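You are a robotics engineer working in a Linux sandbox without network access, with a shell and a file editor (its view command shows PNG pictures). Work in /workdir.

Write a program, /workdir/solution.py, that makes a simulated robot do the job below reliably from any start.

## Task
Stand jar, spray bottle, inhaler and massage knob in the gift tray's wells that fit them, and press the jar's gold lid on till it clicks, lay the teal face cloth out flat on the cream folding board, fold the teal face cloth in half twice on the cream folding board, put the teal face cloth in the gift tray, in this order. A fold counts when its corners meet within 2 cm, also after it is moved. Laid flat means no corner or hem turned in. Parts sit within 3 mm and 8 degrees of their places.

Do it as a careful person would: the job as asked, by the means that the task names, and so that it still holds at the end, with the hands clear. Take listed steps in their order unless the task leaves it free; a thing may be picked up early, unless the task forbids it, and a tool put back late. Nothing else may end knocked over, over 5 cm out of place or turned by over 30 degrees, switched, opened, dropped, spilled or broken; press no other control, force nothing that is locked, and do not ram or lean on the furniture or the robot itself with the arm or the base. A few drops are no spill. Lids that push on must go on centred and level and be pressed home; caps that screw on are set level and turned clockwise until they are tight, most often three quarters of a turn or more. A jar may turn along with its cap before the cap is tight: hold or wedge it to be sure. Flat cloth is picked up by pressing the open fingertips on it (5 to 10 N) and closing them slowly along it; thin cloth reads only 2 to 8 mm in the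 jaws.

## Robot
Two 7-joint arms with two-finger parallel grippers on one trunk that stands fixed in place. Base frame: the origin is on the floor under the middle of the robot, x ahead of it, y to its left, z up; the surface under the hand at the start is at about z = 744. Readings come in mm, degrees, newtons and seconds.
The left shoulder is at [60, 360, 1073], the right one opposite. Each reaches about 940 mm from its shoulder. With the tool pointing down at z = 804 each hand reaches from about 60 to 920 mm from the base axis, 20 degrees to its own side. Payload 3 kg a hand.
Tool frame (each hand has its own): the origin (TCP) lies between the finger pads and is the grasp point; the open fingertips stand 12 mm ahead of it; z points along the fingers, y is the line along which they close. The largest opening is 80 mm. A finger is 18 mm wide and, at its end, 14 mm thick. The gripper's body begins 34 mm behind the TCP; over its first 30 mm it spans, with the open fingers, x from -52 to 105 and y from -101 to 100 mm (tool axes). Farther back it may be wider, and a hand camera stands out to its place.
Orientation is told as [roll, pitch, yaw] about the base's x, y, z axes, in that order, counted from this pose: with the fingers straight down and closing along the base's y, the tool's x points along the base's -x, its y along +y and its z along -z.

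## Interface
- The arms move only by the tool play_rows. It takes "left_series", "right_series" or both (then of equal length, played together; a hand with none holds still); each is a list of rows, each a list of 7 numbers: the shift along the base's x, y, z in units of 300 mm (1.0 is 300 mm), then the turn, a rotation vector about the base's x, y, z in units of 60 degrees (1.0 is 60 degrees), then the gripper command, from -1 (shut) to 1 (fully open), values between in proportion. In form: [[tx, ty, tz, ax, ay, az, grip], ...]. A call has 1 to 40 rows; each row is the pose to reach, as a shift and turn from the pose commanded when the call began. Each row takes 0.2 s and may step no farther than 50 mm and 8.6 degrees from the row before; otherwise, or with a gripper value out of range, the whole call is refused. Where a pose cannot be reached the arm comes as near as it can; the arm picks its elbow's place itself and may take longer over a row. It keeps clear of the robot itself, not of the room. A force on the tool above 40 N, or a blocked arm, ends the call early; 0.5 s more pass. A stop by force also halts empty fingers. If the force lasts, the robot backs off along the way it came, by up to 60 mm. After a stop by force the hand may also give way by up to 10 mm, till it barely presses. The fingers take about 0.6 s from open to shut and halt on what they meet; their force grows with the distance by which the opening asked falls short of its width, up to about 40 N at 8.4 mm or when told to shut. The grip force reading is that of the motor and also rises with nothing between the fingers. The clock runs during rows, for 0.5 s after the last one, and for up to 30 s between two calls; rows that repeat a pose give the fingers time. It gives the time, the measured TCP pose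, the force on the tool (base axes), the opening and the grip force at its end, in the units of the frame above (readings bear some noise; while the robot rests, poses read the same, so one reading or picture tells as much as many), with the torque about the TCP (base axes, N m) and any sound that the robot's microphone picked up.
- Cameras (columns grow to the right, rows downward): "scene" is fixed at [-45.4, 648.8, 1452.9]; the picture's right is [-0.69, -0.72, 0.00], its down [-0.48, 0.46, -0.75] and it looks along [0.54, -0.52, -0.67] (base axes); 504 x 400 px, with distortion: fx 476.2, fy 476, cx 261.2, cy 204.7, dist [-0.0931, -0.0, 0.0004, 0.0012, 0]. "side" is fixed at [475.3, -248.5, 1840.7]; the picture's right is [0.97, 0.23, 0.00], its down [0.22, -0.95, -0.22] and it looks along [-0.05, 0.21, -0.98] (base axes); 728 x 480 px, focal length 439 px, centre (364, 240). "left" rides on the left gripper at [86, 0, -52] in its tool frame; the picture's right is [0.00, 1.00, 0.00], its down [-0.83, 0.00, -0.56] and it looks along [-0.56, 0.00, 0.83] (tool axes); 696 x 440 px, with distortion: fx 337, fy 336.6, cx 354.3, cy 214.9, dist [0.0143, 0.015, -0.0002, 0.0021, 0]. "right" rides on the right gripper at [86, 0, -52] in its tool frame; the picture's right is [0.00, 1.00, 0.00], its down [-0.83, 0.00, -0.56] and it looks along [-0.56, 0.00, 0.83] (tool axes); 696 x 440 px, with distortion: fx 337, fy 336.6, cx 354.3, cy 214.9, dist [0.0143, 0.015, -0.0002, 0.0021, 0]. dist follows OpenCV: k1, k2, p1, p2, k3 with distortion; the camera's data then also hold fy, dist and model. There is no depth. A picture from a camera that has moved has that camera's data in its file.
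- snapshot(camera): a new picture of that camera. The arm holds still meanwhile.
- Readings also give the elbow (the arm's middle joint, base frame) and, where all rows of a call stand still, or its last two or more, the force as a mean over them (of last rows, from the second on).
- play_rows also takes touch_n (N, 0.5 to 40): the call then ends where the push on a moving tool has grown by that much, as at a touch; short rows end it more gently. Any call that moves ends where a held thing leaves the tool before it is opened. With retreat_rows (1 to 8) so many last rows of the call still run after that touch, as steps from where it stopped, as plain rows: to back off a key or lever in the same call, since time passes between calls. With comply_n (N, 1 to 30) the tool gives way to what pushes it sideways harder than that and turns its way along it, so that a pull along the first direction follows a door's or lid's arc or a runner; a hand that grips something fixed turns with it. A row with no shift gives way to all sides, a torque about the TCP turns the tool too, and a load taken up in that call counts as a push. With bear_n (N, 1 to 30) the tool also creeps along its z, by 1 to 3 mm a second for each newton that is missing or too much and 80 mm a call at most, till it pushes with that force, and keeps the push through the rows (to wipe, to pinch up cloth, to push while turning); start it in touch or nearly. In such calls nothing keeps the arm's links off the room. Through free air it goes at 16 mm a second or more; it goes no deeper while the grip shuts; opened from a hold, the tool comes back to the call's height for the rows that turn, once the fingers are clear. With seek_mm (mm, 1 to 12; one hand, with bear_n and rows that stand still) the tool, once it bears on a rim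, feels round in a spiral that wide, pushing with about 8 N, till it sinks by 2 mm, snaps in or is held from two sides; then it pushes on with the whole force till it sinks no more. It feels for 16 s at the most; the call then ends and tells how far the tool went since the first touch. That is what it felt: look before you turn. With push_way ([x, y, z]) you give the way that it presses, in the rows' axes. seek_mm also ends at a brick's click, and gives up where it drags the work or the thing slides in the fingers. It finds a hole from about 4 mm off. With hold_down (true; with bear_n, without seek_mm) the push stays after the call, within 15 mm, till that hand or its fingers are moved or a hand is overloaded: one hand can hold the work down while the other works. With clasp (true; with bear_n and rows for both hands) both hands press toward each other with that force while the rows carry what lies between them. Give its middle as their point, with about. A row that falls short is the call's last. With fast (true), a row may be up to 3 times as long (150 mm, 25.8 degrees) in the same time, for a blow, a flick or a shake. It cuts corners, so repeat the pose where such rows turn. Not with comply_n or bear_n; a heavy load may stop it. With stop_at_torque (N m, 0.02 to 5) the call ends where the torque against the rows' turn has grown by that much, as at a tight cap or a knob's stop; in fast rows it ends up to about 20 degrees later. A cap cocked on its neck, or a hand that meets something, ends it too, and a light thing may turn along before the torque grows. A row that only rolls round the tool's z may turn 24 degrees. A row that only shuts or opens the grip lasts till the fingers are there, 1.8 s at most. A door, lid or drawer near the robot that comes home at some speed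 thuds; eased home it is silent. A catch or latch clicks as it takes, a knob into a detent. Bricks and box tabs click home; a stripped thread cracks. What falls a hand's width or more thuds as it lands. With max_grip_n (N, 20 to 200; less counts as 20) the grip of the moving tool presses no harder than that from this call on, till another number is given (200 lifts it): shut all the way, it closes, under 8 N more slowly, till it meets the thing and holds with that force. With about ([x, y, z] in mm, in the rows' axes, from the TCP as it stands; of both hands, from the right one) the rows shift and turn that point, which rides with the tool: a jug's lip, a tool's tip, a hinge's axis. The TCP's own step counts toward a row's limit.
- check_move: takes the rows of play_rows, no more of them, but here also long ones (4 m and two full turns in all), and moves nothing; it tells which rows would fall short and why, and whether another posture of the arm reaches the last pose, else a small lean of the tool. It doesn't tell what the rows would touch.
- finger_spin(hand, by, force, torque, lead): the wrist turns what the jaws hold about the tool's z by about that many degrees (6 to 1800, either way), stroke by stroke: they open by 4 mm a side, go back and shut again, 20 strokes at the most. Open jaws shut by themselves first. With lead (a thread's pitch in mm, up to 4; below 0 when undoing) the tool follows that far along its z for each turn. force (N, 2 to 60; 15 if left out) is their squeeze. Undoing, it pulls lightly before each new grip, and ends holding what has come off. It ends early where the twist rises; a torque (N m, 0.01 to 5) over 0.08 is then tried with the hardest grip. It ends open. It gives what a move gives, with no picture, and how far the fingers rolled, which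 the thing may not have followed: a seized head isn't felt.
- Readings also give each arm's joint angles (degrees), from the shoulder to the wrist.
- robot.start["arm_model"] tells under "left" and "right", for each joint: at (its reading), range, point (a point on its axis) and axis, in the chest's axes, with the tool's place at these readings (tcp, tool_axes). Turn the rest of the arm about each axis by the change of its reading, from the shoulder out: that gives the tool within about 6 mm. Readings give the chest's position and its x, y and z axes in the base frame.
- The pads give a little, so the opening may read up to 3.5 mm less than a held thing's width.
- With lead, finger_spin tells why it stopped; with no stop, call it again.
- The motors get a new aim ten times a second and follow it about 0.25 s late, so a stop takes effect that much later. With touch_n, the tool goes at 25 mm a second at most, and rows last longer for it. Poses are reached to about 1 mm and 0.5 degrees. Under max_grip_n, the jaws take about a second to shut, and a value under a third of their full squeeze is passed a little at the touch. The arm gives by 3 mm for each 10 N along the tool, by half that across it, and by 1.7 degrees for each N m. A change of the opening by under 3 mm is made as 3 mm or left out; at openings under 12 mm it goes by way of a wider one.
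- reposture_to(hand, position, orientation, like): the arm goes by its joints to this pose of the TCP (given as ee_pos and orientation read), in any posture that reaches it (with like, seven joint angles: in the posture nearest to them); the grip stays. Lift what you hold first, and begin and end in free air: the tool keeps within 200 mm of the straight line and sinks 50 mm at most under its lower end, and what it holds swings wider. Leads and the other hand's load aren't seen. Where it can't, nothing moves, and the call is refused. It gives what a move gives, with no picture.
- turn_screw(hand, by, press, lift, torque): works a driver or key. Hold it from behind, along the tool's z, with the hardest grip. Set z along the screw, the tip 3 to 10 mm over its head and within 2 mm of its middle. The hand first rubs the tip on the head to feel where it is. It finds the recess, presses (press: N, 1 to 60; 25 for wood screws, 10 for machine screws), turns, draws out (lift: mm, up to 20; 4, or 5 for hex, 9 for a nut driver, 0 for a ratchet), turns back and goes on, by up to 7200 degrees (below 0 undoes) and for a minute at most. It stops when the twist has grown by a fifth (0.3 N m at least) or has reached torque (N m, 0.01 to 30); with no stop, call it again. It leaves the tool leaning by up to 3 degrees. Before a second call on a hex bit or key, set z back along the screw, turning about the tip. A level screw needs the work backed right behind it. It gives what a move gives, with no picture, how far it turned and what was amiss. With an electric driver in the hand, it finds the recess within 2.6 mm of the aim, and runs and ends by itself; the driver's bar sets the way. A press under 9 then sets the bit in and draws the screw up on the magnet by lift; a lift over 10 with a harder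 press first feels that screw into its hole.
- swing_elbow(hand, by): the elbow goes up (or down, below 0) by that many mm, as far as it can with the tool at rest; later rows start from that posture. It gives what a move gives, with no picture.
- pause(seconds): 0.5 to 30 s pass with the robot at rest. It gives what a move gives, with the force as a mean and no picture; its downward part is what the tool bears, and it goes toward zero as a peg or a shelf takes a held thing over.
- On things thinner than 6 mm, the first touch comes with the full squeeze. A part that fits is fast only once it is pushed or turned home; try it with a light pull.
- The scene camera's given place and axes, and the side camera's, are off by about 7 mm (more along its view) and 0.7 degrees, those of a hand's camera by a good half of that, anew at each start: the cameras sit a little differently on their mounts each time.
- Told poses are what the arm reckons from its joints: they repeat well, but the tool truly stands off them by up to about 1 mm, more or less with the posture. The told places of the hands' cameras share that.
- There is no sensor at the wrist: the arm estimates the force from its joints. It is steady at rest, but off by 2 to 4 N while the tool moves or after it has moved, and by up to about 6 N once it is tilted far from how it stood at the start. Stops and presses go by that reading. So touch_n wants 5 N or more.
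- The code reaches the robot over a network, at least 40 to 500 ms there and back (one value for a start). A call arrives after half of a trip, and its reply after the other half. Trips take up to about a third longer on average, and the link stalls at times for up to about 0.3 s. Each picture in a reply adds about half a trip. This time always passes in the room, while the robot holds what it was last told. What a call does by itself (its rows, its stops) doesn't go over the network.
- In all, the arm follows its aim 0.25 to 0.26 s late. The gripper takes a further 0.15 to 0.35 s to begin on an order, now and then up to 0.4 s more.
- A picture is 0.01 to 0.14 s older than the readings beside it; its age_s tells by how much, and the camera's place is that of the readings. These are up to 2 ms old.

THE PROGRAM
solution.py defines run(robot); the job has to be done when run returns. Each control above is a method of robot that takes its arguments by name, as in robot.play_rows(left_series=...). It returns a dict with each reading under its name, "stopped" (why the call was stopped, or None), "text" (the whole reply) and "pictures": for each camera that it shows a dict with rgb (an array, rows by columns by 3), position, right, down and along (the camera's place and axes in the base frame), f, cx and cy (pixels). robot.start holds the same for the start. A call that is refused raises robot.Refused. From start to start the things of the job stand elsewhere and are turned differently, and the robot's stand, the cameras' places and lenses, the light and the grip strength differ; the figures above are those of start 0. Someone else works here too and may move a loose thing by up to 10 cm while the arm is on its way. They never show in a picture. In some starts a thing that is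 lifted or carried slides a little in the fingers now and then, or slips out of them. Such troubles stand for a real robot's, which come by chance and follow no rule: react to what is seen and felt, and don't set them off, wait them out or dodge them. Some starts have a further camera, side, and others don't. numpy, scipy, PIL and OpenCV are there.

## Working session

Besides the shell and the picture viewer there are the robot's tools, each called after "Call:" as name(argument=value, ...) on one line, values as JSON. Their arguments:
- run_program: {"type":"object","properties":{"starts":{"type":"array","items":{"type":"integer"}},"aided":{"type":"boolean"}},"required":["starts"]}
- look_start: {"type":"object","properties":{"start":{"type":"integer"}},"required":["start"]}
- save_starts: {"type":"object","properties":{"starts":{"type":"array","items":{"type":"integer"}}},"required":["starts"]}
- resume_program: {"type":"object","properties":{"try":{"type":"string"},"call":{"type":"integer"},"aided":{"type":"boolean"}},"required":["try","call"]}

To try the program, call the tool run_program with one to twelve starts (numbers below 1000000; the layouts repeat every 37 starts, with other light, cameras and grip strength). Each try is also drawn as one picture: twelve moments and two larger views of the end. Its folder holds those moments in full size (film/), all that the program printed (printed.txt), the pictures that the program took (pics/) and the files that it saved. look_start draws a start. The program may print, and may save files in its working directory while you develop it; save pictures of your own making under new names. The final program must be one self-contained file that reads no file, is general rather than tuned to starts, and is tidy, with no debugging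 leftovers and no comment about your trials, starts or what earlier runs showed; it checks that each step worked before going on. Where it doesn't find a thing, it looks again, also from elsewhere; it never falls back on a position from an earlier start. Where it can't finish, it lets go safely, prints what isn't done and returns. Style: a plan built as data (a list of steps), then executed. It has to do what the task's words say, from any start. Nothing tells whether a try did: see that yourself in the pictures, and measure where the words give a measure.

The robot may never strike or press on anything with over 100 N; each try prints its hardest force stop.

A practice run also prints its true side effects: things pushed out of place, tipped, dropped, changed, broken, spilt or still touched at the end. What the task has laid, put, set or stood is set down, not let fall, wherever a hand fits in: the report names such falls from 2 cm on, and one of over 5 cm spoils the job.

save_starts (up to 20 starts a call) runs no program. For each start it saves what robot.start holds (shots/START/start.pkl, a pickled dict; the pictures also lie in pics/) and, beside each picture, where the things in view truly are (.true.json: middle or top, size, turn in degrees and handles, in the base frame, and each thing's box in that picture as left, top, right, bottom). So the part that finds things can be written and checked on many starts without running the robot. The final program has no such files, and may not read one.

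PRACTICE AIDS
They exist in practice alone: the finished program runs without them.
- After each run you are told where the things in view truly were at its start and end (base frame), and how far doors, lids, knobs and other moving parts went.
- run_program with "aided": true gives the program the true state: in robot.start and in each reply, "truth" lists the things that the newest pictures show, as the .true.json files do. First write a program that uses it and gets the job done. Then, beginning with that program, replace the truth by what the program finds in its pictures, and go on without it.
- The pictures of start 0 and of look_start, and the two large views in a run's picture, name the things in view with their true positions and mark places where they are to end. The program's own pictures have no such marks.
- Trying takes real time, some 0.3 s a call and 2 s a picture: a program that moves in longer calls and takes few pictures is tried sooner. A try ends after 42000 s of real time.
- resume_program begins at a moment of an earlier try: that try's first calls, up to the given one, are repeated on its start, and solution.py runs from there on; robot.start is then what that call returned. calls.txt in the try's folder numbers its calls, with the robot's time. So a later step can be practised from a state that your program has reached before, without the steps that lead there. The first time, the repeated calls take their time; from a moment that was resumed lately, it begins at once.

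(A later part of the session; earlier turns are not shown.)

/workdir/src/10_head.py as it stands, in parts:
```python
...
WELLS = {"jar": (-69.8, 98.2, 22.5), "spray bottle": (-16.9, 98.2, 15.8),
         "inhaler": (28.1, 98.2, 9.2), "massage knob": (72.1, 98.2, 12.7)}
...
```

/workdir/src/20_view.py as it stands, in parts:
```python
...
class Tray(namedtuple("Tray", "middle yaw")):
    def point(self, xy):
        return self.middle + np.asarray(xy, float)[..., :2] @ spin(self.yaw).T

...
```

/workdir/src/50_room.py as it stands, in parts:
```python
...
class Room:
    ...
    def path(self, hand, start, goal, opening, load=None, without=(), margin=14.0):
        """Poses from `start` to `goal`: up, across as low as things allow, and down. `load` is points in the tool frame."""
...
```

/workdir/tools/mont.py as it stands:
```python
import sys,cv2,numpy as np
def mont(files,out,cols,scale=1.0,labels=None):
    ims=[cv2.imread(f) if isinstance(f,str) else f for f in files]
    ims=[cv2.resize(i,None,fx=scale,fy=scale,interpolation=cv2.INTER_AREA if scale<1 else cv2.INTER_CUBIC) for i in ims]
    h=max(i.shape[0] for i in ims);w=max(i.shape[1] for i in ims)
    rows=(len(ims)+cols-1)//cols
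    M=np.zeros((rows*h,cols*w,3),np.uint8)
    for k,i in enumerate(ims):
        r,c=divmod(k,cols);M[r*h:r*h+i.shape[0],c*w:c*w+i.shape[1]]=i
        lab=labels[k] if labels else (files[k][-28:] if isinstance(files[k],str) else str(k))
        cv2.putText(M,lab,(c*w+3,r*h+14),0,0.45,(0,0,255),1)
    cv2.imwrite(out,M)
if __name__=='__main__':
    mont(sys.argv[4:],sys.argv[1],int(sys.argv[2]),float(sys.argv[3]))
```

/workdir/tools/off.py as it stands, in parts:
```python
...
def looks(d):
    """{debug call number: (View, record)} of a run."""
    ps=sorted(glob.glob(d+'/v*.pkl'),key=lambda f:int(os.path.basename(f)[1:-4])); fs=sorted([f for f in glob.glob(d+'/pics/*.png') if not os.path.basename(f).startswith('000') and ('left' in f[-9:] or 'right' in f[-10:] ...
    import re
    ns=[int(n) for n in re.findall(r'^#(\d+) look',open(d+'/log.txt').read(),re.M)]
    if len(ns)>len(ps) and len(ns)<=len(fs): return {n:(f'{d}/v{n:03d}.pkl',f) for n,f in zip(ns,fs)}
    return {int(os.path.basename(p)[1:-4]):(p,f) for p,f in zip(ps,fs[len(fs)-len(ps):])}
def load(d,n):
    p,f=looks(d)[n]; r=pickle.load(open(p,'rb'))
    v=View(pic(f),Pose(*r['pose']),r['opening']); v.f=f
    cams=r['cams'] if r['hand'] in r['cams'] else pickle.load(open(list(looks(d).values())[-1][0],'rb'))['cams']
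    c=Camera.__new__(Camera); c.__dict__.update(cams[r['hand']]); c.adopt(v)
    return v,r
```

```bash
cd /workdir; sed -n 90,160p runs/029_start28/log.txt | cut -c1-200 | sed 's/(\[\[562.*//' ; cat tools/off.py | head -60; ls runs/029_start28 | head -20
```

```text
#56 look left 
home jar [-0.9  5.1  0. ] 0.96 0.64
> note_tray View
< note_tray True
home jar [ 1.9 -1.3  0. ] 0.97 0.63
#57 [78.9 +6s] 10  L [638.9, -142.3, 944.4] [0.2, -8.3, -60.3] w80.2 g0.1 F[-1.0, 2.0, -1.0] J[41, 43, 0, 76, 3, 53, -22] 
#58 look left 
home jar [ 0.7 -2.1  0. ] 0.8 0.25
> note_tray View
< note_tray True
home jar [ 0.8 -2.9  0. ] 0.8 0.26
#59 [82.1 +7s] 10  L [602.0, -207.0, 944.9] [-0.2, -8.1, 0.0] w80.2 g0.0 F[-0.6, 0.9, -1.2] J[57, 50, -15, 65, 6, 61, 45] 
#60 look left 
home jar [ 2.3 -2.5  0. ] 0.95 0.61
< accept True
< pack True
> pack spray bottle
> next_transfer spray bottle
< next_transfer (spray bottle, [492.3  25.5 744. ], G(38,left,[  0. -40.],w20/36))
> take spray bottle G(38,left,[  0. -40.],w20/36)
#61 [86.9 +10s] 14  L [823.4, 211.2, 863.2] [0.2, -39.8, -0.1] w35.7 g0.1 F[0.4, 1.1, -1.7] J[25, 48, -16, 97, 1, -2, 17] 
#62 look left 
#63 [88.5 +3s] 2  L [821.9, 210.5, 837.7] [-0.4, -40.1, 0.2] w35.7 g0.0 F[0.0, 1.4, -1.1] J[25, 51, -15, 96, 2, -5, 17] 
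#64 [91.0 +5s] 3 {'touch_n': 9} L [821.2, 210.1, 795.4] [0.2, -39.8, -0.1] w35.7 g0.1 F[0.8, 1.4, -3.0] J[25, 57, -15, 93, 2, -7, 18] 
#65 [92.3 +3s] 1  L [821.1, 210.2, 795.3] [0.2, -39.8, -0.2] w19.0 g22.4 F[0.8, 1.5, -2.9] J[25, 57, -15, 93, 2, -7, 18] 
#66 look left 
< take True
> set_down [492.3  25.5 744. ]
> carry [492.3  25.5 744. ] 25
#67 [96.8 +17s] 16  L [485.2, 22.4, 824.1] [-0.3, -40.1, 20.5] w19.0 g22.4 F[1.6, 1.7, -3.0] J[114, 57, -59, 135, 37, 10, 55] 
#68 look left 
inhand spray bottle 0.0
< carry View
#69 [98.1 +4s] 1  L [485.0, 22.1, 803.7] [0.3, -39.5, 20.0] w19.0 g21.8 F[0.6, 1.9, -1.7] J[112, 58, -56, 134, 37, 9, 56] 
#70 [99.5 +5s] 1 {'touch_n': 6} L [485.7, 22.5, 799.4] [0.1, -39.7, 20.4] w19.0 g22.0 F[-0.5, 1.5, -0.9] J[111, 59, -55, 134, 38, 8, 56] stopped in row 1 (left hand): the force on the tool changed by 
#71 [100.8 +4s] 1  L [485.7, 22.5, 799.4] [0.1, -39.7, 20.3] w31.9 g0.0 F[-0.3, 1.6, -1.3] J[111, 59, -55, 134, 38, 8, 56] 
#72 [102.1 +3s] 3  L [485.5, 23.3, 863.7] [0.1, -39.7, 20.3] w31.9 g0.0 F[0.0, 0.3, -3.1] J[119, 54, -65, 137, 34, 14, 54] 
< set_down None
> next_transfer spray bottle
< next_transfer (spray bottle, None, G(0,right,[40.  0.],w20/36))
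> take spray bottle G(0,right,[40.  0.],w20/36)
#73 [103.4 +2s] 1  L [485.4, 22.9, 876.6] [0.0, -39.7, 20.4] w31.9 g0.1 F[0.3, 1.7, -2.3] J[120, 54, -68, 137, 34, 15, 54] 
#74 [107.3 +9s] 16  L [330.1, 560.1, 1099.8] [-0.2, -0.1, -0.1] w80.2 g0.0 F[-0.1, 1.0, 0.5] J[104, 48, -147, 150, 25, 75, -60] 
> untwist left P[ 330.  560. 1100.]
#75 [108.7 +3s] 3  L [330.1, 559.9, 1099.9] [0.0, -0.1, 0.0] w80.2 g0.2 F[-0.3, 1.1, 0.1] J[104, 48, -147, 150, 25, 75, -59] 
#76 [114.5 +12s] 0 {'hand': 'left', 'position': [330.0, 560.0, 1100.0], 'orientation': [0, 0, 0.0], 'like': [-36.52885536698517, 10, 0, 115, 0, 55, -36.52885536698517]} L [329.6, 560.0, 1100.4] [0.0, 
< untwist None
#77 [115.4 +3s] 1  L [330.7, 560.3, 1100.3] [-0.1, -0.1, -0.4] w80.2 g0.0 F[0.4, 0.6, -1.3] J[-36, -40, -1, 151, 0, 69, -37] 
#78 [119.4 +9s] 16  R [492.8, 25.5, 866.9] [0.1, 0.0, 39.9] w36.5 g0.0 F[0.1, -0.3, 0.6] J[24, 24, 17, 121, -11, 37, 9] 
#79 look right 
#80 [121.0 +3s] 2  R [492.2, 26.8, 842.2] [0.1, 0.0, 39.9] w36.5 g0.0 F[-0.9, -0.5, -0.3] J[25, 27, 16, 121, -13, 34, 10] 
#81 [123.6 +7s] 3 {'touch_n': 9} R [493.1, 26.2, 795.5] [-0.2, 0.1, 40.2] w36.5 g0.1 F[0.0, -0.6, 0.1] J[27, 32, 14, 119, -16, 30, 12] 
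#82 [124.9 +4s] 1  R [493.1, 26.1, 795.5] [-0.2, 0.1, 40.2] w20.9 g21.3 F[0.2, -0.6, 0.1] J[27, 32, 14, 119, -16, 30, 12] 
#83 look right 
< take True
> put_in_well
> carry [ 682.9 -259.   744. ] 70 ()
#84 [129.2 +11s] 15  R [684.1, -260.7, 866.1] [-0.1, -0.1, -49.9] w20.9 g21.5 F[-0.2, 0.0, 0.1] J[15, 30, -6, 109, 4, 42, 56] 
#85 look right 
inhand spray bottle 0.0
< carry View
> note_tray View spray bottle
< note_tray True
> feel_in [ 683.6 -260.2  760.2] 16.20
#86 [131.1 +5s] 3  R [684.4, -261.9, 816.2] [0.4, 0.3, -49.7] w20.9 g22.3 F[-0.6, 0.0, 0.5] J[14, 35, -5, 108, 6, 36, 55] 
#87 [133.2 +6s] 2 {'touch_n': 6} R [684.4, -262.0, 795.5] [-0.1, 0.1, -50.1] w20.5 g22.0 F[-0.3, -1.0, 0.5] J[14, 38, -5, 108, 6, 35, 55] stopped in row 2 (right hand): the force on the tool changed b
depth [-0.2 -0.3  0. ]
< feel_in True
#88 [134.5 +3s] 1  R [684.4, -262.0, 795.5] [-0.1, 0.1, -50.1] w31.5 g0.1 F[-0.1, -0.9, 0.1] J[14, 38, -5, 108, 6, 35, 55] 
#89 [135.8 +2s] 3  R [684.2, -261.3, 863.9] [-0.1, 0.1, -50.2] w31.5 g0.0 F[-0.2, -0.8, -2.0] J[15, 30, -6, 109, 5, 42, 56] 
< put_in_well None
import sys,json,glob,os,time,re,pickle
sys.path.insert(0,'/workdir/tools')
from mont import mont
import numpy as np, cv2
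np.set_printoptions(precision=2,suppress=True,linewidth=200)
import types,builtins
builtins.log=lambda *a:None
sol=types.ModuleType('sol'); sys.modules['sol']=sol
for f in sorted(glob.glob('/workdir/src/*.py')):
    exec(compile(open(f).read(),f,'exec'),sol.__dict__)
globals().update({k:v for k,v in sol.__dict__.items() if not k.startswith('__')})
def pic(f):
    d=json.load(open(f[:-4]+'.json')); d['rgb']=cv2.cvtColor(cv2.imread(f),cv2.COLOR_BGR2RGB); return d
def run8(d):
    m=json.load(open(d+'/meta.json')); fs=[f for f in sorted(glob.glob(d+'/pics/*.png')) if not os.path.basename(f).startswith('000')]
    out=[]
    for f,(c,tag,p,R) in zip(fs,m['tags']):
        v=View(pic(f),Pose(np.array(p),np.array(R)),80); v.f=f
        out.append((c,tag,v))
    return out,m['T']
def bgr(i): return cv2.cvtColor(i,cv2.COLOR_RGB2BGR)
def cal8(d):
    vs,T=run8(d)
    b=find_board([v for c,tag,v in vs if tag=='survey'])
    Bs={}
    for h in HANDS:
        cam=Camera([v for c,tag,v in vs if c==h and tag in('survey','cal')],b); assert cam.fits
        Bs[h]=cam.board
        for c,tag,v in vs:
            if c==h: cam.adopt(v)
    return vs,T,Bs
NAMES=dict(zip(['green balm jar','sealed spray bottle','white inhaler stick','wooden massage knob','gold lid'],THINGS))
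def truth(n):
    T={}
    for f in glob.glob(f'/workdir/shots/{n}/**/*.true.json',recursive=True):
        d=json.load(open(f)); d=d if isinstance(d,list) else d.get('things',d)
        for t in d: T[t['name']]=t
    return T
def room_of(n):
    T=truth(n); B=np.array(T['cream folding board']['top'][:2]); r=Room(B); t=T['brown gift tray']; r.tray=Tray(np.array(t['centre'][:2]),t['yaw'])
    for k,th in NAMES.items(): r.stances[th]=upright([*T[k]['centre'][:2],740])
    return r
def looks(d):
    """{debug call number: (View, record)} of a run."""
    ps=sorted(glob.glob(d+'/v*.pkl'),key=lambda f:int(os.path.basename(f)[1:-4])); fs=sorted([f for f in glob.glob(d+'/pics/*.png') if not os.path.basename(f).startswith('000') and ('left' in f[-9:] or 'right' in f[-10:])],key=lambda f:int(os.path.basename(f).split('_')[0]))
    import re
    ns=[int(n) for n in re.findall(r'^#(\d+) look',open(d+'/log.txt').read(),re.M)]
    if len(ns)>len(ps) and len(ns)<=len(fs): return {n:(f'{d}/v{n:03d}.pkl',f) for n,f in zip(ns,fs)}
    return {int(os.path.basename(p)[1:-4]):(p,f) for p,f in zip(ps,fs[len(fs)-len(ps):])}
def load(d,n):
    p,f=looks(d)[n]; r=pickle.load(open(p,'rb'))
    v=View(pic(f),Pose(*r['pose']),r['opening']); v.f=f
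    cams=r['cams'] if r['hand'] in r['cams'] else pickle.load(open(list(looks(d).values())[-1][0],'rb'))['cams']
    c=Camera.__new__(Camera); c.__dict__.update(cams[r['hand']]); c.adopt(v)
    return v,r
calls.txt
film
film.png
log.txt
pics
printed.txt
solution.py
v002.pkl
v003.pkl
v006.pkl
v008.pkl
v011.pkl
v013.pkl
v015.pkl
v017.pkl
v021.pkl
v023.pkl
v026.pkl
v030.pkl
v034.pkl
```

```bash
cd /workdir; cat src/10_head.py src/40_arms.py
```

```text
"""Pack a gift tray: four things into their wells, the lid onto the jar, and a face cloth
that is spread on the folding board, folded twice and laid into the tray's compartment.

Lengths are in mm, angles in degrees, all in the robot's base frame.
"""
import contextlib
import functools
import itertools
import math
from collections import namedtuple

import cv2
import numpy as np
from scipy import ndimage
from scipy.optimize import least_squares
from scipy.spatial import cKDTree
from scipy.spatial.transform import Rotation

HANDS = ("left", "right")
OTHER = {"left": "right", "right": "left"}
SIDE = {"left": 1, "right": -1}
UP = np.array([0.0, 0.0, 1.0])

# Measures of the workplace, from the board's middle.
TABLE_Z = 740.0
BOARD_Z = 744.0
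BOARD_HALF = 183.0
EDGE_BLOOM = 1.7                            # the bright board looks this much wider
TABLE_LOW, TABLE_HIGH = np.array([-220.0, -475.0]), np.array([220.0, 505.0])
WALL_X = 228.0
KEEP_OUT = (((-170, 605), (230, 1100), 1010), ((-450, 530), (-210, 1100), 830),
            ((15, -1000), (230, -495), 1010), ((-230, -1000), (15, -530), 830))

# Measures of the tray, in its own frame: x along the row of wells, y toward that row.
TRAY_HALF = np.array([103.0, 134.0])
TRAY_WALL = 4.0
TRAY_FLOOR_Z, INSERT_Z, RIM_Z = 744.0, 760.2, 770.0
INSERT_FROM = 65.0
COMPARTMENT, COMPARTMENT_HALF = np.array([0.0, -33.0]), np.array([98.0, 97.0])
WELLS = {"jar": (-69.8, 98.2, 22.5), "spray bottle": (-16.9, 98.2, 15.8),
         "inhaler": (28.1, 98.2, 9.2), "massage knob": (72.1, 98.2, 12.7)}

# Measures of the robot; those of a hand are in its tool frame.
SHOULDER = {"left": np.array([60.0, 360.0, 1073.0]), "right": np.array([60.0, -360.0, 1073.0])}
UPPER_ARM, FOREARM, WRIST_OFFSET, WRIST_BACK = 326.6, 392.8, 88.0, 207.0
CAMERA_SPOT = np.array([86.0, 0.0, -52.0])
CAMERA_TILT = 34.0
PAD_SPOT = np.array([0.3, 44.8, 1.4])       # the middle of what the camera sees of an open finger's pad
FINGERTIP = 12.0

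Pose = namedtuple("Pose", "p R")            # a place and axes (columns)


class Trouble(Exception):
    """A step cannot be completed."""


# ---------------------------------------------------------------- geometry

def first(option):
    return option[0]


def unit(v):
    v = np.asarray(v, float)
    return v / max(np.linalg.norm(v), 1e-9)


def dist(a, b):
    return float(np.linalg.norm(np.subtract(a, b)))


def at_height(xy, z):
    xy = np.asarray(xy, float)[..., :2]
    return np.concatenate([xy, np.full(xy.shape[:-1] + (1,), float(z))], -1)


def heading(v):
    return math.degrees(math.atan2(v[1], v[0]))


def direction(angle):
    return np.array([math.cos(math.radians(angle)), math.sin(math.radians(angle))])


def across(v):
    return np.array([-v[1], v[0]])


def spin(angle):
    return np.column_stack([direction(angle), direction(angle + 90)])


def wrap(angle, period=360.0):
    return (angle + period / 2) % period - period / 2


def ring(n):
    a = np.arange(n) * 2 * math.pi / n
    return np.column_stack([np.cos(a), np.sin(a)])


def disc(radius):
    return cv2.getStructuringElement(cv2.MORPH_ELLIPSE, (2 * int(radius) + 1,) * 2)


def turn(axis, angle):
    return Rotation.from_rotvec(unit(axis) * math.radians(angle)).as_matrix()


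def tool(yaw=0.0, pitch=0.0, roll=0.0):
    """The tool's axes for an orientation; a negative pitch points the fingers ahead."""
    return Rotation.from_euler("xyz", [roll, pitch, yaw], degrees=True).as_matrix() * [-1, 1, -1]


def angles_of(R):
    """Yaw, pitch and roll of the tool's axes."""
    return Rotation.from_matrix(R * [-1, 1, -1]).as_euler("xyz", degrees=True)[::-1]


def shifted(pose, by):
    return Pose(pose.p + by, pose.R)


def between(a, b, share):
    return Pose(a.p + (b.p - a.p) * share, tool(*(angles_of(a.R) * (1 - share) + angles_of(b.R) * share)))


def turn_between(a, b):
    """The turn from one pose to another, by a way that does not lead through the yaw of 180."""
    return max(math.degrees(Rotation.from_matrix(b.R @ a.R.T).magnitude()), *np.abs(angles_of(b.R) - angles_of(a.R)))


def relative(frame, pose):
    return Pose((pose.p - frame.p) @ frame.R, frame.R.T @ pose.R)


def absolute(frame, pose):
    return Pose(frame.p + frame.R @ pose.p, frame.R @ pose.R)


def upright(p):
    return Pose(np.asarray(p, float), np.eye(3))


# ---------------------------------------------------------------- the arms

FELL_SHORT = "the arm fell short"


def box_points(x, y, z, step=12.0):
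    """Points on the surface of a box."""
    grid = np.stack(np.meshgrid(*[np.linspace(a, b, math.ceil((b - a) / step) + 1) for a, b in (x, y, z)], indexing="ij"), -1)
    inner = np.zeros(grid.shape[:3], bool)
    inner[1:-1, 1:-1, 1:-1] = True
    return grid[~inner]


HAND_BODY = np.vstack([box_points((-20, 20), (-101, 101), (-74, -34), 14), box_points((-52, -28), (-16, 16), (-90, -43)),
                       box_points((68, 108), (-16, 16), (-76, -36), 14), box_points((20, 68), (-6, 6), (-80, -62)),
                       box_points((-22, 22), (-101, 101), (-100, -99), 25),
                       *(at_height(52 * ring(12), z) for z in (-110, -150, -200))])


@functools.lru_cache(maxsize=32)
def hand_points(opening):
    """Points on the hand, in its tool frame."""
    finger = np.array([[x, opening / 2 + share * thickness, z] for x in (-9.5, 0, 9.5) for share in (0, 0.5, 1)
                       for z, thickness in ((FINGERTIP, 14), (4, 14), (-6, 16), (-16, 20), (-26, 25))])
    return np.vstack([finger, finger * (1, -1, 1), HAND_BODY])


def bearing(hand, xy):
    return heading(np.asarray(xy)[:2] - SHOULDER[hand][:2])


def stretch(hand, pose):
    """How far the wrist lies from the shoulder."""
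    arm = pose.p - WRIST_BACK * pose.R[:, 2] - SHOULDER[hand]
    along = arm @ pose.R[:, 2]
    return math.hypot(along, np.linalg.norm(arm - along * pose.R[:, 2]) - WRIST_OFFSET)


def wrist_bend(hand, pose):
    """How far the tool points below the line of the forearm, with the elbow up, and how far aside."""
    ahead = direction(bearing(hand, pose.p))
    lean = math.atan2(pose.R[:2, 2] @ ahead, -pose.R[2, 2])
    out = dist(pose.p[:2], SHOULDER[hand][:2]) - WRIST_BACK * math.sin(lean) - WRIST_OFFSET * math.cos(lean)
    up = pose.p[2] - SHOULDER[hand][2] - WRIST_BACK * pose.R[2, 2] - WRIST_OFFSET * math.sin(lean)
    length = math.hypot(out, up)
    corner = math.acos(np.clip((FOREARM ** 2 + length ** 2 - UPPER_ARM ** 2) / (2 * FOREARM * length), -1, 1))
    return math.degrees(math.atan2(up, out) - corner - lean) + 78, math.degrees(math.asin(pose.R[:2, 2] @ across(ahead)))


def reach_left(hand, pose):
    """How well the arm reaches this pose: above 0 it does."""
    length, (bend, aside) = stretch(hand, pose), wrist_bend(hand, pose)
    twist = (angles_of(pose.R)[0] - bearing(hand, pose.p)) * SIDE[hand]
    return min(710 - length, (length - 195) / 3, 115 - twist, twist + 190, 2 * (bend + max(28, abs(aside) - 12)), 2 * (170 - bend))


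def hands_apart(poses, opening):
    """The gap between the two hands at these poses."""
    left, right = (poses[hand].p + hand_points(opening) @ poses[hand].R.T for hand in HANDS)
    return cKDTree(left).query(right)[0].min()


class Arms:
    """Moves and pictures of the robot, in absolute poses. Openings are in mm."""

    def __init__(self, robot):
        self.robot, self.reading = robot, robot.start
        self.opening = {hand: 80.0 for hand in HANDS}
        self.cameras = {}
        self.sounds = []

    def pose(self, hand):
        roll, pitch, yaw = self.reading[hand + "_orientation"]
        return Pose(np.array(self.reading[hand + "_ee_pos"], float), tool(yaw, pitch, roll))

    def width(self, hand):
        return self.reading[hand + "_width"]

    def dropped(self, hand):
        return self.width(hand) < 2 or "left the tool" in (self.reading.get("stopped") or "")

    def twisted(self, hand):
        """Whether the shoulder or the wrist has turned over, so that its joints soon come to their ends."""
        joints = self.reading[hand + "_joint angles"]
        return abs(joints[0] + SIDE[hand] * bearing(hand, self.pose(hand).p)) > 100 or (joints[5] < 0 and abs(joints[4]) > 100)

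    def reposture(self, hand, point, yaw):
        """Go to the point by the joints, ending with the elbow up and the fingers down."""
        out = bearing(hand, point)
        with contextlib.suppress(self.robot.Refused):
            self.reading = self.robot.reposture_to(hand=hand, position=point.tolist(), orientation=[0, 0, yaw],
                                                   like=[-SIDE[hand] * out, 10, 0, 115, 0, 55, SIDE[hand] * (yaw - out)])

    def raise_elbow(self, hand):
        with contextlib.suppress(self.robot.Refused):
            self.reading = self.robot.swing_elbow(hand=hand, by=60)

    def look(self, hand):
        view = View(self.robot.snapshot(camera=hand)["pictures"][hand], self.pose(hand), self.width(hand))
        return self.cameras[hand].adopt(view) if hand in self.cameras else view

    def rows(self, hand, track):
        start = self.pose(hand)
        return [[*((pose.p - start.p) / 300).tolist(),
                 *(Rotation.from_matrix(pose.R @ start.R.T).as_rotvec(degrees=True) / 60).tolist(),
                 float(np.clip(opening / 40 - 1, -1, 1))] for pose, opening in track]

    def play(self, tracks, **options):
        """Play, for each hand, a list of (pose, opening). Returns why it was stopped, or None."""
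        count = max(map(len, tracks.values()))
        tracks = {hand: track + track[-1:] * (count - len(track)) for hand, track in tracks.items()}
        done = 0
        while done < count:
            end = min(done + 40, count)
            for hand, track in tracks.items():
                end = next((i for i in range(done + 1, end) if turn_between(self.pose(hand), track[i][0]) > 160), end)
            self.reading = self.robot.play_rows(
                **{hand + "_series": self.rows(hand, track[done:end]) for hand, track in tracks.items()}, **options)
            self.opening.update({hand: track[end - 1][1] for hand, track in tracks.items()})
            self.sounds.append(self.reading.get("heard"))
            if self.reading["stopped"]:
                return self.reading["stopped"]
            for hand, track in tracks.items():
                here, aim, ahead = self.pose(hand), track[end - 1][0], track[min(end, count - 1)][0]
                short = any(key.startswith(hand + " hand out of reach") for key in self.reading)
                if short and (dist(here.p, aim.p) > 3 or turn_between(here, aim) > 2):
                    return FELL_SHORT
                if end < count and (dist(here.p, ahead.p) > 49 or turn_between(here, ahead) > 8.5):
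                    return FELL_SHORT
            done = end
        return None

    def move(self, paths, opening=None, step=42.0, ease=True, **options):
        """Move each hand through its list of poses, all hands in step. Returns why it was stopped, or None."""
        paths = {hand: [self.pose(hand), *path] for hand, path in paths.items()}
        count = max(map(len, paths.values()))
        paths = {hand: path + path[-1:] * (count - len(path)) for hand, path in paths.items()}
        lengths = np.max([[max(dist(a.p, b.p) / step, turn_between(a, b) / 7.0, 1e-4) for a, b in zip(path, path[1:])]
                          for path in paths.values()], 0)
        marks = np.concatenate([[0], lengths.cumsum()])
        halts = [0] + [i for i in range(1, count - 1) if ease and any(
            unit(path[i].p - path[i - 1].p) @ unit(path[i + 1].p - path[i].p) < 0.5 for path in paths.values())] + [count - 1]
        times = []
        for a, b in zip(marks[halts], marks[halts[1:]]):
            paces = np.array([0.5, *[1.0] * max(math.ceil(b - a - 0.9), 0), 0.4]) if ease and b - a > 0.5 \
                else np.ones(math.ceil(b - a))
            times += list(a + (b - a) * paces.cumsum() / paces.sum())
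        places = np.interp(times, marks, np.arange(count))
        legs = np.minimum(places.astype(int), count - 2)
        return self.play({hand: [(between(path[i], path[i + 1], place - i), self.opening[hand] if opening is None else opening)
                                 for i, place in zip(legs, places)] for hand, path in paths.items()}, **options)

    def go(self, hand, *path, **options):
        return self.move({hand: path}, **options)

    def grip(self, hand, opening):
        self.play({hand: [(self.pose(hand), opening)]})

    def press(self, hand, force, rows, **options):
        """Bear straight down with this force."""
        return self.play({hand: [(self.pose(hand), self.opening[hand])] * rows}, bear_n=force, push_way=[0, 0, -1], **options)
```

```bash
cd /workdir; cat > scratch/t63.py <<'E'
import sys; sys.path.insert(0,'tools')
from off import *
d='runs/029_start28'
L=looks(d)
for n in sorted(L):
    if n>260: break
    r=pickle.load(open(L[n][0],'rb'))
    T={t['name']:t for t in (r.get('truth') or [])}
    s=f'{n:3d} '
    for k in ('brown gift tray','green balm jar','gold lid'):
        if k in T:
            t=T[k]; s+=f" {k[-4:]} {np.round(t.get('centre',t.get('top')),1)} y{t.get('yaw',0):.1f} {({a:b for a,b in t.items() if 'tilt' in a or 'lean' in a})}"
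            if k=='brown gift tray': s+=f" well {np.round(Tray(np.array(t['centre'][:2]),t['yaw']).point(WELLS['jar'][:2]),1)}"
    if n in (13,23,26,34,50,53,56,60,85,167,170,194,212) or n>240: print(s)
print(T['green balm jar'])
E
python scratch/t63.py
```

```text
 13  tray [ 589. -294.  755.] y-85.0 {'tilt': 0} well [ 680.7 -215.9]  jar [757. 291. 759.] y-122.0 {'tilt': 0}  lid [680. 294. 748.] y-100.0 {'tilt': 0}
 23  tray [ 589. -294.  755.] y-85.0 {'tilt': 0} well [ 680.7 -215.9]  jar [ 681. -215.  834.] y-162.0 {'tilt': 0}  lid [680. 294. 748.] y-100.0 {'tilt': 0}
 26  tray [ 589. -294.  755.] y-85.0 {'tilt': 0} well [ 680.7 -215.9]  jar [ 681. -213.  778.] y-163.0 {'tilt': 4}  lid [680. 294. 748.] y-100.0 {'tilt': 0}
 34  tray [ 589. -293.  755.] y-85.0 {'tilt': 0} well [ 680.7 -214.9]  jar [ 679. -211.  779.] y-164.0 {'tilt': 12}  lid [680. 294. 748.] y-100.0 {'tilt': 0}
 50  tray [ 588. -288.  755.] y-84.0 {'tilt': 0} well [ 678.4 -208.3]  jar [ 680. -209.  771.] y-166.0 {'tilt': 33}  lid [680. 294. 748.] y-100.0 {'tilt': 0}
 53  tray [ 588. -288.  755.] y-84.0 {'tilt': 0} well [ 678.4 -208.3]  jar [ 677. -207.  770.] y-168.0 {'tilt': 27}  lid [680. 294. 748.] y-100.0 {'tilt': 0}
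 56  tray [ 588. -288.  755.] y-84.0 {'tilt': 0} well [ 678.4 -208.3]  jar [ 677. -207.  770.] y-168.0 {'tilt': 27}  lid [680. 294. 748.] y-100.0 {'tilt': 0}
 60  tray [ 588. -288.  755.] y-84.0 {'tilt': 0} well [ 678.4 -208.3]  jar [ 677. -207.  770.] y-168.0 {'tilt': 27}  lid [680. 294. 748.] y-100.0 {'tilt': 0}
 85  tray [ 588. -288.  755.] y-84.0 {'tilt': 0} well [ 678.4 -208.3]  jar [ 677. -207.  770.] y-168.0 {'tilt': 27}  lid [680. 294. 748.] y-100.0 {'tilt': 0}
167  tray [ 588. -288.  755.] y-84.0 {'tilt': 0} well [ 678.4 -208.3]  jar [ 677. -207.  770.] y-169.0 {'tilt': 27}  lid [ 678. -209.  842.] y-140.0 {'tilt': 0}
170  tray [ 588. -288.  755.] y-84.0 {'tilt': 0} well [ 678.4 -208.3]  jar [ 678. -207.  770.] y-170.0 {'tilt': 27}  lid [ 680. -210.  794.] y-140.0 {'tilt': 7}
194  tray [ 587. -286.  755.] y-84.0 {'tilt': 0} well [ 677.4 -206.3]  jar [ 678. -209.  769.] y-166.0 {'tilt': 23}  lid [ 681. -213.  793.] y-140.0 {'tilt': 11}
212  tray [ 587. -286.  755.] y-84.0 {'tilt': 0} well [ 677.4 -206.3]  jar [ 678. -209.  769.] y-166.0 {'tilt': 23}  lid [ 678. -209.  842.] y-110.0 {'tilt': 0}
243  tray [ 588. -286.  755.] y-84.0 {'tilt': 0} well [ 678.4 -206.3]  jar [ 678. -209.  769.] y-167.0 {'tilt': 23}  lid [492.  25. 776.] y-129.0 {'tilt': 9}
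249  tray [ 588. -286.  755.] y-84.0 {'tilt': 0} well [ 678.4 -206.3]  jar [ 678. -209.  769.] y-167.0 {'tilt': 23}  lid [494.  26. 752.] y-129.0 {'tilt': 0}
253  tray [ 588. -286.  755.] y-84.0 {'tilt': 0} well [ 678.4 -206.3]  jar [ 678. -209.  769.] y-167.0 {'tilt': 23}  lid [494.  26. 752.] y-129.0 {'tilt': 0}
255  tray [ 588. -286.  755.] y-84.0 {'tilt': 0} well [ 678.4 -206.3]  jar [ 678. -209.  769.] y-167.0 {'tilt': 23}  lid [ 679. -208.  842.] y-108.0 {'tilt': 0}
258  tray [ 588. -286.  755.] y-84.0 {'tilt': 0} well [ 678.4 -206.3]  jar [ 679. -209.  769.] y-167.0 {'tilt': 23}  lid [ 679. -207.  795.] y-108.0 {'tilt': 4}
{'name': 'green balm jar', 'centre': [679.0, -209.0, 769.0], 'size': [44.0, 44.0, 38.0], 'yaw': -167.0, 'tilt': 23, 'foot_top_z': [742.0, 797.0]}
```

```bash
cd /workdir; cat src/30_things.py
```

```text
# ---------------------------------------------------------------- the round things

def tilt(stance):
    return math.degrees(math.acos(np.clip(stance.R[2, 2], -1, 1)))


def stands(stance):
    return tilt(stance) < 7


class Thing:
    """A round thing: its profile (radius, height), the tint that gives it away, and where it is gripped."""

    def __init__(self, name, profile, tint, spread, tinted, grip_height, grip_width):
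        self.name, self.tint, self.spread, self.tinted = name, tint, spread, tinted
        self.grip_height, self.grip_width = grip_height, grip_width
        self.profile = np.array(profile, float)
        self.radius, self.height = self.profile.max(0)
        line = np.vstack([[0, 0], self.profile, [0, self.height]])
        length = np.concatenate([[0], np.linalg.norm(np.diff(line, axis=0), axis=1).cumsum()])
        steps = np.arange(0, length[-1], 0.05)
        line = ndimage.gaussian_filter1d([np.interp(steps, length, c) for c in line.T], 12, mode="nearest")
        dr, dz = np.gradient(line, axis=1)
        slope = np.unwrap(np.arctan2(-dr, dz))
        progress = steps / 1.5 + np.concatenate([[0], np.abs(np.diff(slope)).cumsum()]) / 0.12
        keep = np.unique(progress.astype(int), return_index=True)[1]
        self.surface = self.revolve(*line[:, keep])
        self.normals = self.revolve(np.cos(slope[keep]), np.sin(slope[keep]))

    @staticmethod
    def revolve(r, z, count=72):
        return np.dstack([r[:, None, None] * ring(count), np.repeat(z[:, None], count, 1)])

    def middle(self, stance):
        return stance.p + self.height / 2 * stance.R[:, 2]

    def width_at(self, height):
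        """Its width under a finger at that height."""
        return 2 * np.interp(height + np.linspace(-8, 8, 9), *self.profile.T[::-1]).max()

    def bottom(self, stance):
        return self.hull(stance)[:, 2].min()

    def resting(self, R, xy, floor):
        """Its stance with these axes on that floor, with its middle over xy."""
        stance = Pose(at_height(xy, floor) - self.height / 2 * R[:, 2], R)
        return shifted(stance, (floor - self.bottom(stance)) * UP)

    def blocks(self, stance):
        """Columns that cover it."""
        radii = np.maximum.accumulate(self.profile[::-1, 0])[::-1]
        if stands(stance):
            return [Block(*stance.p[:2], 0, 0, 0, r, stance.p[2] + z) for r, z in zip(radii[:-1], self.profile[1:, 1])]
        heights = np.linspace(0.1, 0.9, 5) * self.height
        return [Block(x, y, 0, 0, 0, r, z + r) for (x, y, z), r in
                zip(stance.p + heights[:, None] * stance.R[:, 2], np.interp(heights, *self.profile.T[::-1]) + 2)]

    def hull(self, stance):
        return self.revolve(*self.profile.T, 12).reshape(-1, 3) @ stance.R.T + stance.p

    def shadow(self, view, stance, mask):
        """Fill the pixels that the thing covers."""
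        rings = self.revolve(*self.profile.T, 24) @ stance.R.T + stance.p
        pixels = np.round(view.project(rings) * 16).astype(np.int32)
        for a, b in zip(pixels, pixels[1:]):
            cv2.fillConvexPoly(mask, cv2.convexHull(np.vstack([a, b])), 1, shift=4)
        return mask

    def outline(self, view, stance, lowest=0.0):
        """The surface points on the thing's outline in this view, above a height, with their normals."""
        points, normals = self.surface @ stance.R.T + stance.p, self.normals @ stance.R.T
        facing = ((points - view.place) * normals).sum(-1) < 0
        rim = facing != np.roll(facing, 1, 1)
        rim[1:] |= facing[1:] != facing[:-1]
        rim &= points[..., 2] > lowest
        points, normals = points[rim], normals[rim]
        pixel = view.pixel_size(stance.p)
        own = self.shadow(view, stance, np.zeros_like(view.hidden))
        free = view.sample((points + normals * 2.5 * pixel)[None], own)[0][0] == 0
        return points[free], normals[free]

    def marks(self, view, stance):
        """Points of its tinted part that face the camera."""
        low, high = self.tinted
        points, normals = self.surface[:, ::4] @ stance.R.T + stance.p, self.normals[:, ::4] @ stance.R.T
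        rays = view.place - points
        facing = (rays * normals).sum(-1) > 0.3 * np.linalg.norm(rays, axis=-1)
        heights = self.surface[:, ::4, 2]
        return points[facing & (heights >= low) & (heights <= high)]


JAR = Thing("jar", [(20.8, 0), (22, 1.5), (22, 28), (20.5, 30), (18.7, 30.5), (18.7, 38)],
            (0.02, -0.42), (0.06, 0.07), (37.9, 38), 43.0, 37.4)
BOTTLE = Thing("spray bottle", [(13, 0), (15, 2.5), (15, 33), (13.5, 38), (10, 42), (10, 55.5), (7.5, 56.5),
                                (7.5, 76), (6, 78)], (-0.75, -0.78), (0.2, 0.2), (44, 78), 52.0, 20.0)
INHALER = Thing("inhaler", [(7.6, 0), (8.4, 1), (8.4, 52), (7.4, 59), (4.3, 65.5)],
                (0.95, -0.15), (0.27, 0.25), (1, 15), 51.0, 16.8)
KNOB = Thing("massage knob", [(11.3, 0), (12, 1.5), (12, 19), (9.9, 25), (9.4, 33.5), (15.3, 39.3), (18.3, 42.3),
                              (18.6, 46), (17.2, 50), (14.4, 54), (8.8, 57), (3, 58)],
             (0.18, -0.24), (0.06, 0.07), (2, 58), 49.0, 37.0)
LID = Thing("gold lid", [(21.7, 0), (22, 0.5), (22, 14), (20, 16)], (0.16, -0.76), (0.1, 0.16), (6, 16), 19.0, 44.0)
THINGS = (JAR, BOTTLE, INHALER, KNOB, LID)


def colour_edges(view, points, normals, reach):
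    """How far along each normal the colour changes most sharply, and how sharp that is."""
    offsets = np.linspace(-reach, reach, 41)
    values, seen = view.sample(points[:, None] + normals[:, None] * offsets[:, None])
    step = offsets[1] - offsets[0]
    pixel = view.pixel_size(points.mean(0))
    change = ndimage.gaussian_filter1d(values * np.float32([2, 2, 1]), max(1.0, 0.5 * pixel / step), axis=1,
                                       order=1, mode="nearest")
    sharp = np.linalg.norm(change, axis=-1) * pixel / step * seen.all(1)[:, None]
    sharp = np.minimum(sharp, 0.15) + 0.1 * sharp
    best = (sharp * np.exp(-0.3 * (offsets / reach) ** 2)).argmax(1)
    return offsets[best], np.where((best > 1) & (best < len(offsets) - 2), sharp.max(1), 0)


SLIDING = np.eye(6)[:2]
SWIVELLING = np.vstack([SLIDING, [0, 0, 0, 0, 0, 0.03]])
TUMBLING = np.diag([1, 1, 1, 0.03, 0.03, 0.03])


def fit_outline(views, thing, stance, ways=SLIDING, reaches=(6.0, 3.0, 2.0), lowest=0.0):
    """Move a stance along `ways` (rows of shift and turn vector) till the outline lies on the pictures' edges."""
    for reach in reaches:
        outlines = [(view, *thing.outline(view, stance, lowest)) for view in views]
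        found = [(points, normals, *colour_edges(view, points, normals, reach))
                 for view, points, normals in outlines if len(points) > 20]
        if not found:
            break
        points, normals, offsets, sharp = map(np.concatenate, zip(*found))
        middle = thing.middle(stance)
        effect = np.hstack([normals, np.cross(points - middle, normals)]) @ ways.T
        amount = np.zeros(len(ways))
        for tolerance in (reach, reach / 2, reach / 4, reach / 5):
            weight = np.minimum(sharp / 0.06, 1) / (1 + ((offsets - effect @ amount) / tolerance) ** 2) ** 2
            amount = np.linalg.solve((effect.T * weight) @ effect + 0.5 * np.eye(len(ways)), (effect.T * weight) @ offsets)
        move = amount @ ways
        swing = Rotation.from_rotvec(move[3:]).as_matrix()
        stance = Pose(middle + move[:3] + swing @ (stance.p - middle), swing @ stance.R)
    return stance


def grain_along(view, points, normals):
    """The grain that a picture has where it shows this outline."""
    u, v = (view.project(points + 0.5 * normals) - view.project(points)).T
    return np.column_stack([u * u - v * v, 2 * u * v]) / (u * u + v * v + 1e-9)[:, None]


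def edge_match(view, thing, stance, lowest=0.0):
    """How much of the thing's outline lies along edges of the picture."""
    points, normals = thing.outline(view, stance, lowest)
    if len(points) < 20:
        return 0.0
    nearby = points[:, None] + normals[:, None] * view.pixel_size(stance.p) * [[-1], [0], [1]]
    grain, seen = view.sample(nearby, view.grain)
    hits = (grain * grain_along(view, points, normals)[:, None]).sum(-1).max(1) > 0.4
    bare = likeness(view.sample((points - 3 * normals * view.pixel_size(stance.p))[None])[0][0], *TEAL) < 0.5
    counted = seen.all(1) & bare
    return float(hits[counted].sum() / max(counted.sum(), 0.3 * len(points), 0.5 * seen.all(1).sum()))


class Pattern:
    """The edges that a picture shows on and round a thing, kept in the thing's own frame."""

    def __init__(self, view, thing, stance):
        slopes = view.slopes
        own = cv2.dilate(thing.shadow(view, stance, np.zeros_like(view.hidden)), disc(3))
        cells = np.argwhere((own > 0) & (view.hidden == 0) & (np.linalg.norm(slopes, axis=-1) > 0.5))
        cells = cells[::max(len(cells) // 1500, 1)]
        surface, normals = thing.surface @ stance.R.T + stance.p, thing.normals @ stance.R.T
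        surface = surface[((view.place - surface) * normals).sum(-1) > 0]
        nearest = surface[cKDTree(view.project(surface)).query(cells[:, ::-1], k=4)[1]]
        depths = ((nearest - view.place) @ view.axes[:, 2]).min(1)
        self.points = (view.place + view.rays(cells[:, ::-1]) * depths[:, None] - stance.p) @ stance.R
        self.slopes = slopes[tuple(cells.T)]

    def drop(self, view, stance):
        """How far the thing lies below this stance, along its own axis."""
        drops = np.arange(-3, 22, 0.5)
        slopes, seen = view.sample(self.points @ stance.R.T + stance.p - drops[:, None, None] * stance.R[:, 2], view.slopes)
        return drops[((slopes * self.slopes).sum(-1) ** 2 * seen).sum(1).argmax()]


def tint_match(view, thing, stance):
    """How much of the thing's tinted part shows its tint."""
    points = thing.marks(view, stance)
    if not len(points):
        return 0.0
    values, seen = view.sample(points[None])
    return float((likeness(values, thing.tint, thing.spread)[seen] > 0.3).sum() / max(seen.sum(), 0.4 * len(points)))


def tinted_pixels(view, thing):
    mask = (likeness(view.colour, thing.tint, thing.spread) > 0.3) & (view.hidden == 0)
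    return cv2.morphologyEx(mask.astype(np.uint8), cv2.MORPH_OPEN, np.ones((2, 2), np.uint8))


def confirm(view, thing, stance, ways=SLIDING):
    """How well the picture shows the thing near this stance, and the fitted stance; or 0 and None."""
    stance = fit_outline([view], thing, stance, ways)
    edges, tinted = edge_match(view, thing, stance), tint_match(view, thing, stance)
    return (edges * tinted, stance) if edges > 0.72 and tinted > 0.35 else (0, None)


def find_standing(view, thing, floor_at):
    """Where the thing stands upright in this view, or None. `floor_at` gives the height of a place, or None."""
    _, _, stats, middles = cv2.connectedComponentsWithStats(tinted_pixels(view, thing))
    found = [(0, None)]
    for area, middle in sorted(zip(stats[1:, cv2.CC_STAT_AREA], middles[1:]), key=first)[-25:]:
        xy = view.on_plane(middle, TABLE_Z + np.mean(thing.tinted))[0]
        floor = floor_at(xy)
        marks = [] if floor is None or area < 15 else thing.marks(view, upright([*xy, floor]))
        if len(marks) < 5:
            continue
        hull = cv2.convexHull(view.project(marks).astype(np.float32))
        if 0.25 < area / max(cv2.contourArea(hull), 1.0) < 3.0:
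            height = marks[:, 2].mean()
            xy = xy + view.on_plane(middle, height)[0] - view.on_plane(hull.mean(0), height)[0]
            found.append(confirm(view, thing, upright([*xy, floor])))
    return max(found, key=first)[1]


ATTITUDES = [turn(UP, yaw) @ turn((0, 1, 0), angle)
             for angle, step in ((0, 360), (45, 30), (90, 15), (135, 60), (180, 360)) for yaw in range(0, 360, step)]


def guess_stances(view, thing, floor_at, tile=60.0, margin=200):
    """The likeliest stances of a thing that may have fallen any way, by sliding its outlines over the picture."""
    tinted = tinted_pixels(view, thing)
    if not tinted.any():
        return []
    places = view.on_plane(np.argwhere(tinted)[:, ::-1], TABLE_Z + 20)
    tiles, counts = np.unique(np.round(places / tile) * tile, axis=0, return_counts=True)
    maps = np.dstack([cv2.GaussianBlur(view.grain * (view.hidden == 0)[..., None], (0, 0), 1.5), cv2.dilate(tinted, disc(2))])
    maps = np.pad(maps, ((margin, margin), (margin, margin), (0, 0)))
    found = []
    for xy, R in itertools.product(tiles[counts > 12], ATTITUDES):
        floor = next(filter(None, map(floor_at, xy + tile / 2 * np.vstack([(0, 0), ring(4)]))), None)
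        if floor is None:
            continue
        stance = thing.resting(R, xy - (np.mean(thing.tinted) - thing.height / 2) * R[:2, 2], floor)
        (points, normals), marks = thing.outline(view, stance), thing.marks(view, stance)
        if len(points) < 20 or len(marks) < 5:
            continue
        points, normals, marks = (a[::max(len(a) // count, 1)] for a, count in ((points, 60), (normals, 60), (marks, 15)))
        reach = min(round(0.6 * tile / view.pixel_size(stance.p)), 60)
        steps = np.arange(-reach, reach + 1, 2)
        shifts = np.stack(np.meshgrid(steps, steps), -1).reshape(-1, 1, 2)

        def under(spots):
            u, v = (np.round(view.project(spots)).astype(int) + shifts + margin).T
            return maps[v.clip(0, maps.shape[0] - 1), u.clip(0, maps.shape[1] - 1)]

        scores = np.einsum("psk,pk->s", under(points)[..., :2], grain_along(view, points, normals)) / len(points)
        scores *= np.minimum(under(marks)[..., 2].mean(0) / 0.6, 1)
        middle = thing.middle(stance)
        place = view.on_plane(view.project(middle) + shifts[scores.argmax()], middle[2])[0]
        found.append((scores.max(), shifted(stance, at_height(place - middle[:2], 0))))
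    fitted = [fit_outline([view], thing, stance, TUMBLING[[0, 1, 3, 4, 5]], (5.0, 4.0, 3.0, 2.0))
              for score, stance in sorted(found, key=first)[-12:] if score > 0.15]
    rated = [(edge_match(view, thing, s), s) for s in fitted if tint_match(view, thing, s) > 0.3]
    return [stance for edges, stance in sorted(rated, key=first)[::-1] if edges > 0.6]


def triangulate(views, thing, stance):
    """How well two pictures show the thing near a stance that was guessed in the first, and the fitted stance."""
    def rated(fitted, bonus):
        edges = [edge_match(view, thing, fitted) for view in views]
        tinted = np.mean([tint_match(view, thing, fitted) for view in views])
        return (sum(edges) + tinted + bonus if min(edges) > 0.6 and sum(edges) > 1.4 and tinted > 0.3 else 0), fitted

    ray = thing.middle(stance) - views[0].place
    stance = max((shifted(stance, ray / ray[2] * rise) for rise in range(-18, 55, 3)),
                 key=lambda s: edge_match(views[1], thing, s) * min(tint_match(views[1], thing, s) + 0.2, 0.6))
    reaches = (6.0, 5.0, 4.0, 3.0, 2.0, 2.0)
    stance = fit_outline(views, thing, stance, TUMBLING, reaches)
    found = [rated(stance, 0)]
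    if tilt(stance) < 35:       # a slight tilt is hard to tell from above, and rarer than none
        level = upright(thing.middle(stance) - thing.height / 2 * UP)
        found.append(rated(fit_outline(views, thing, level, TUMBLING[:3], reaches), 0.15))
    return max(found, key=first)
```

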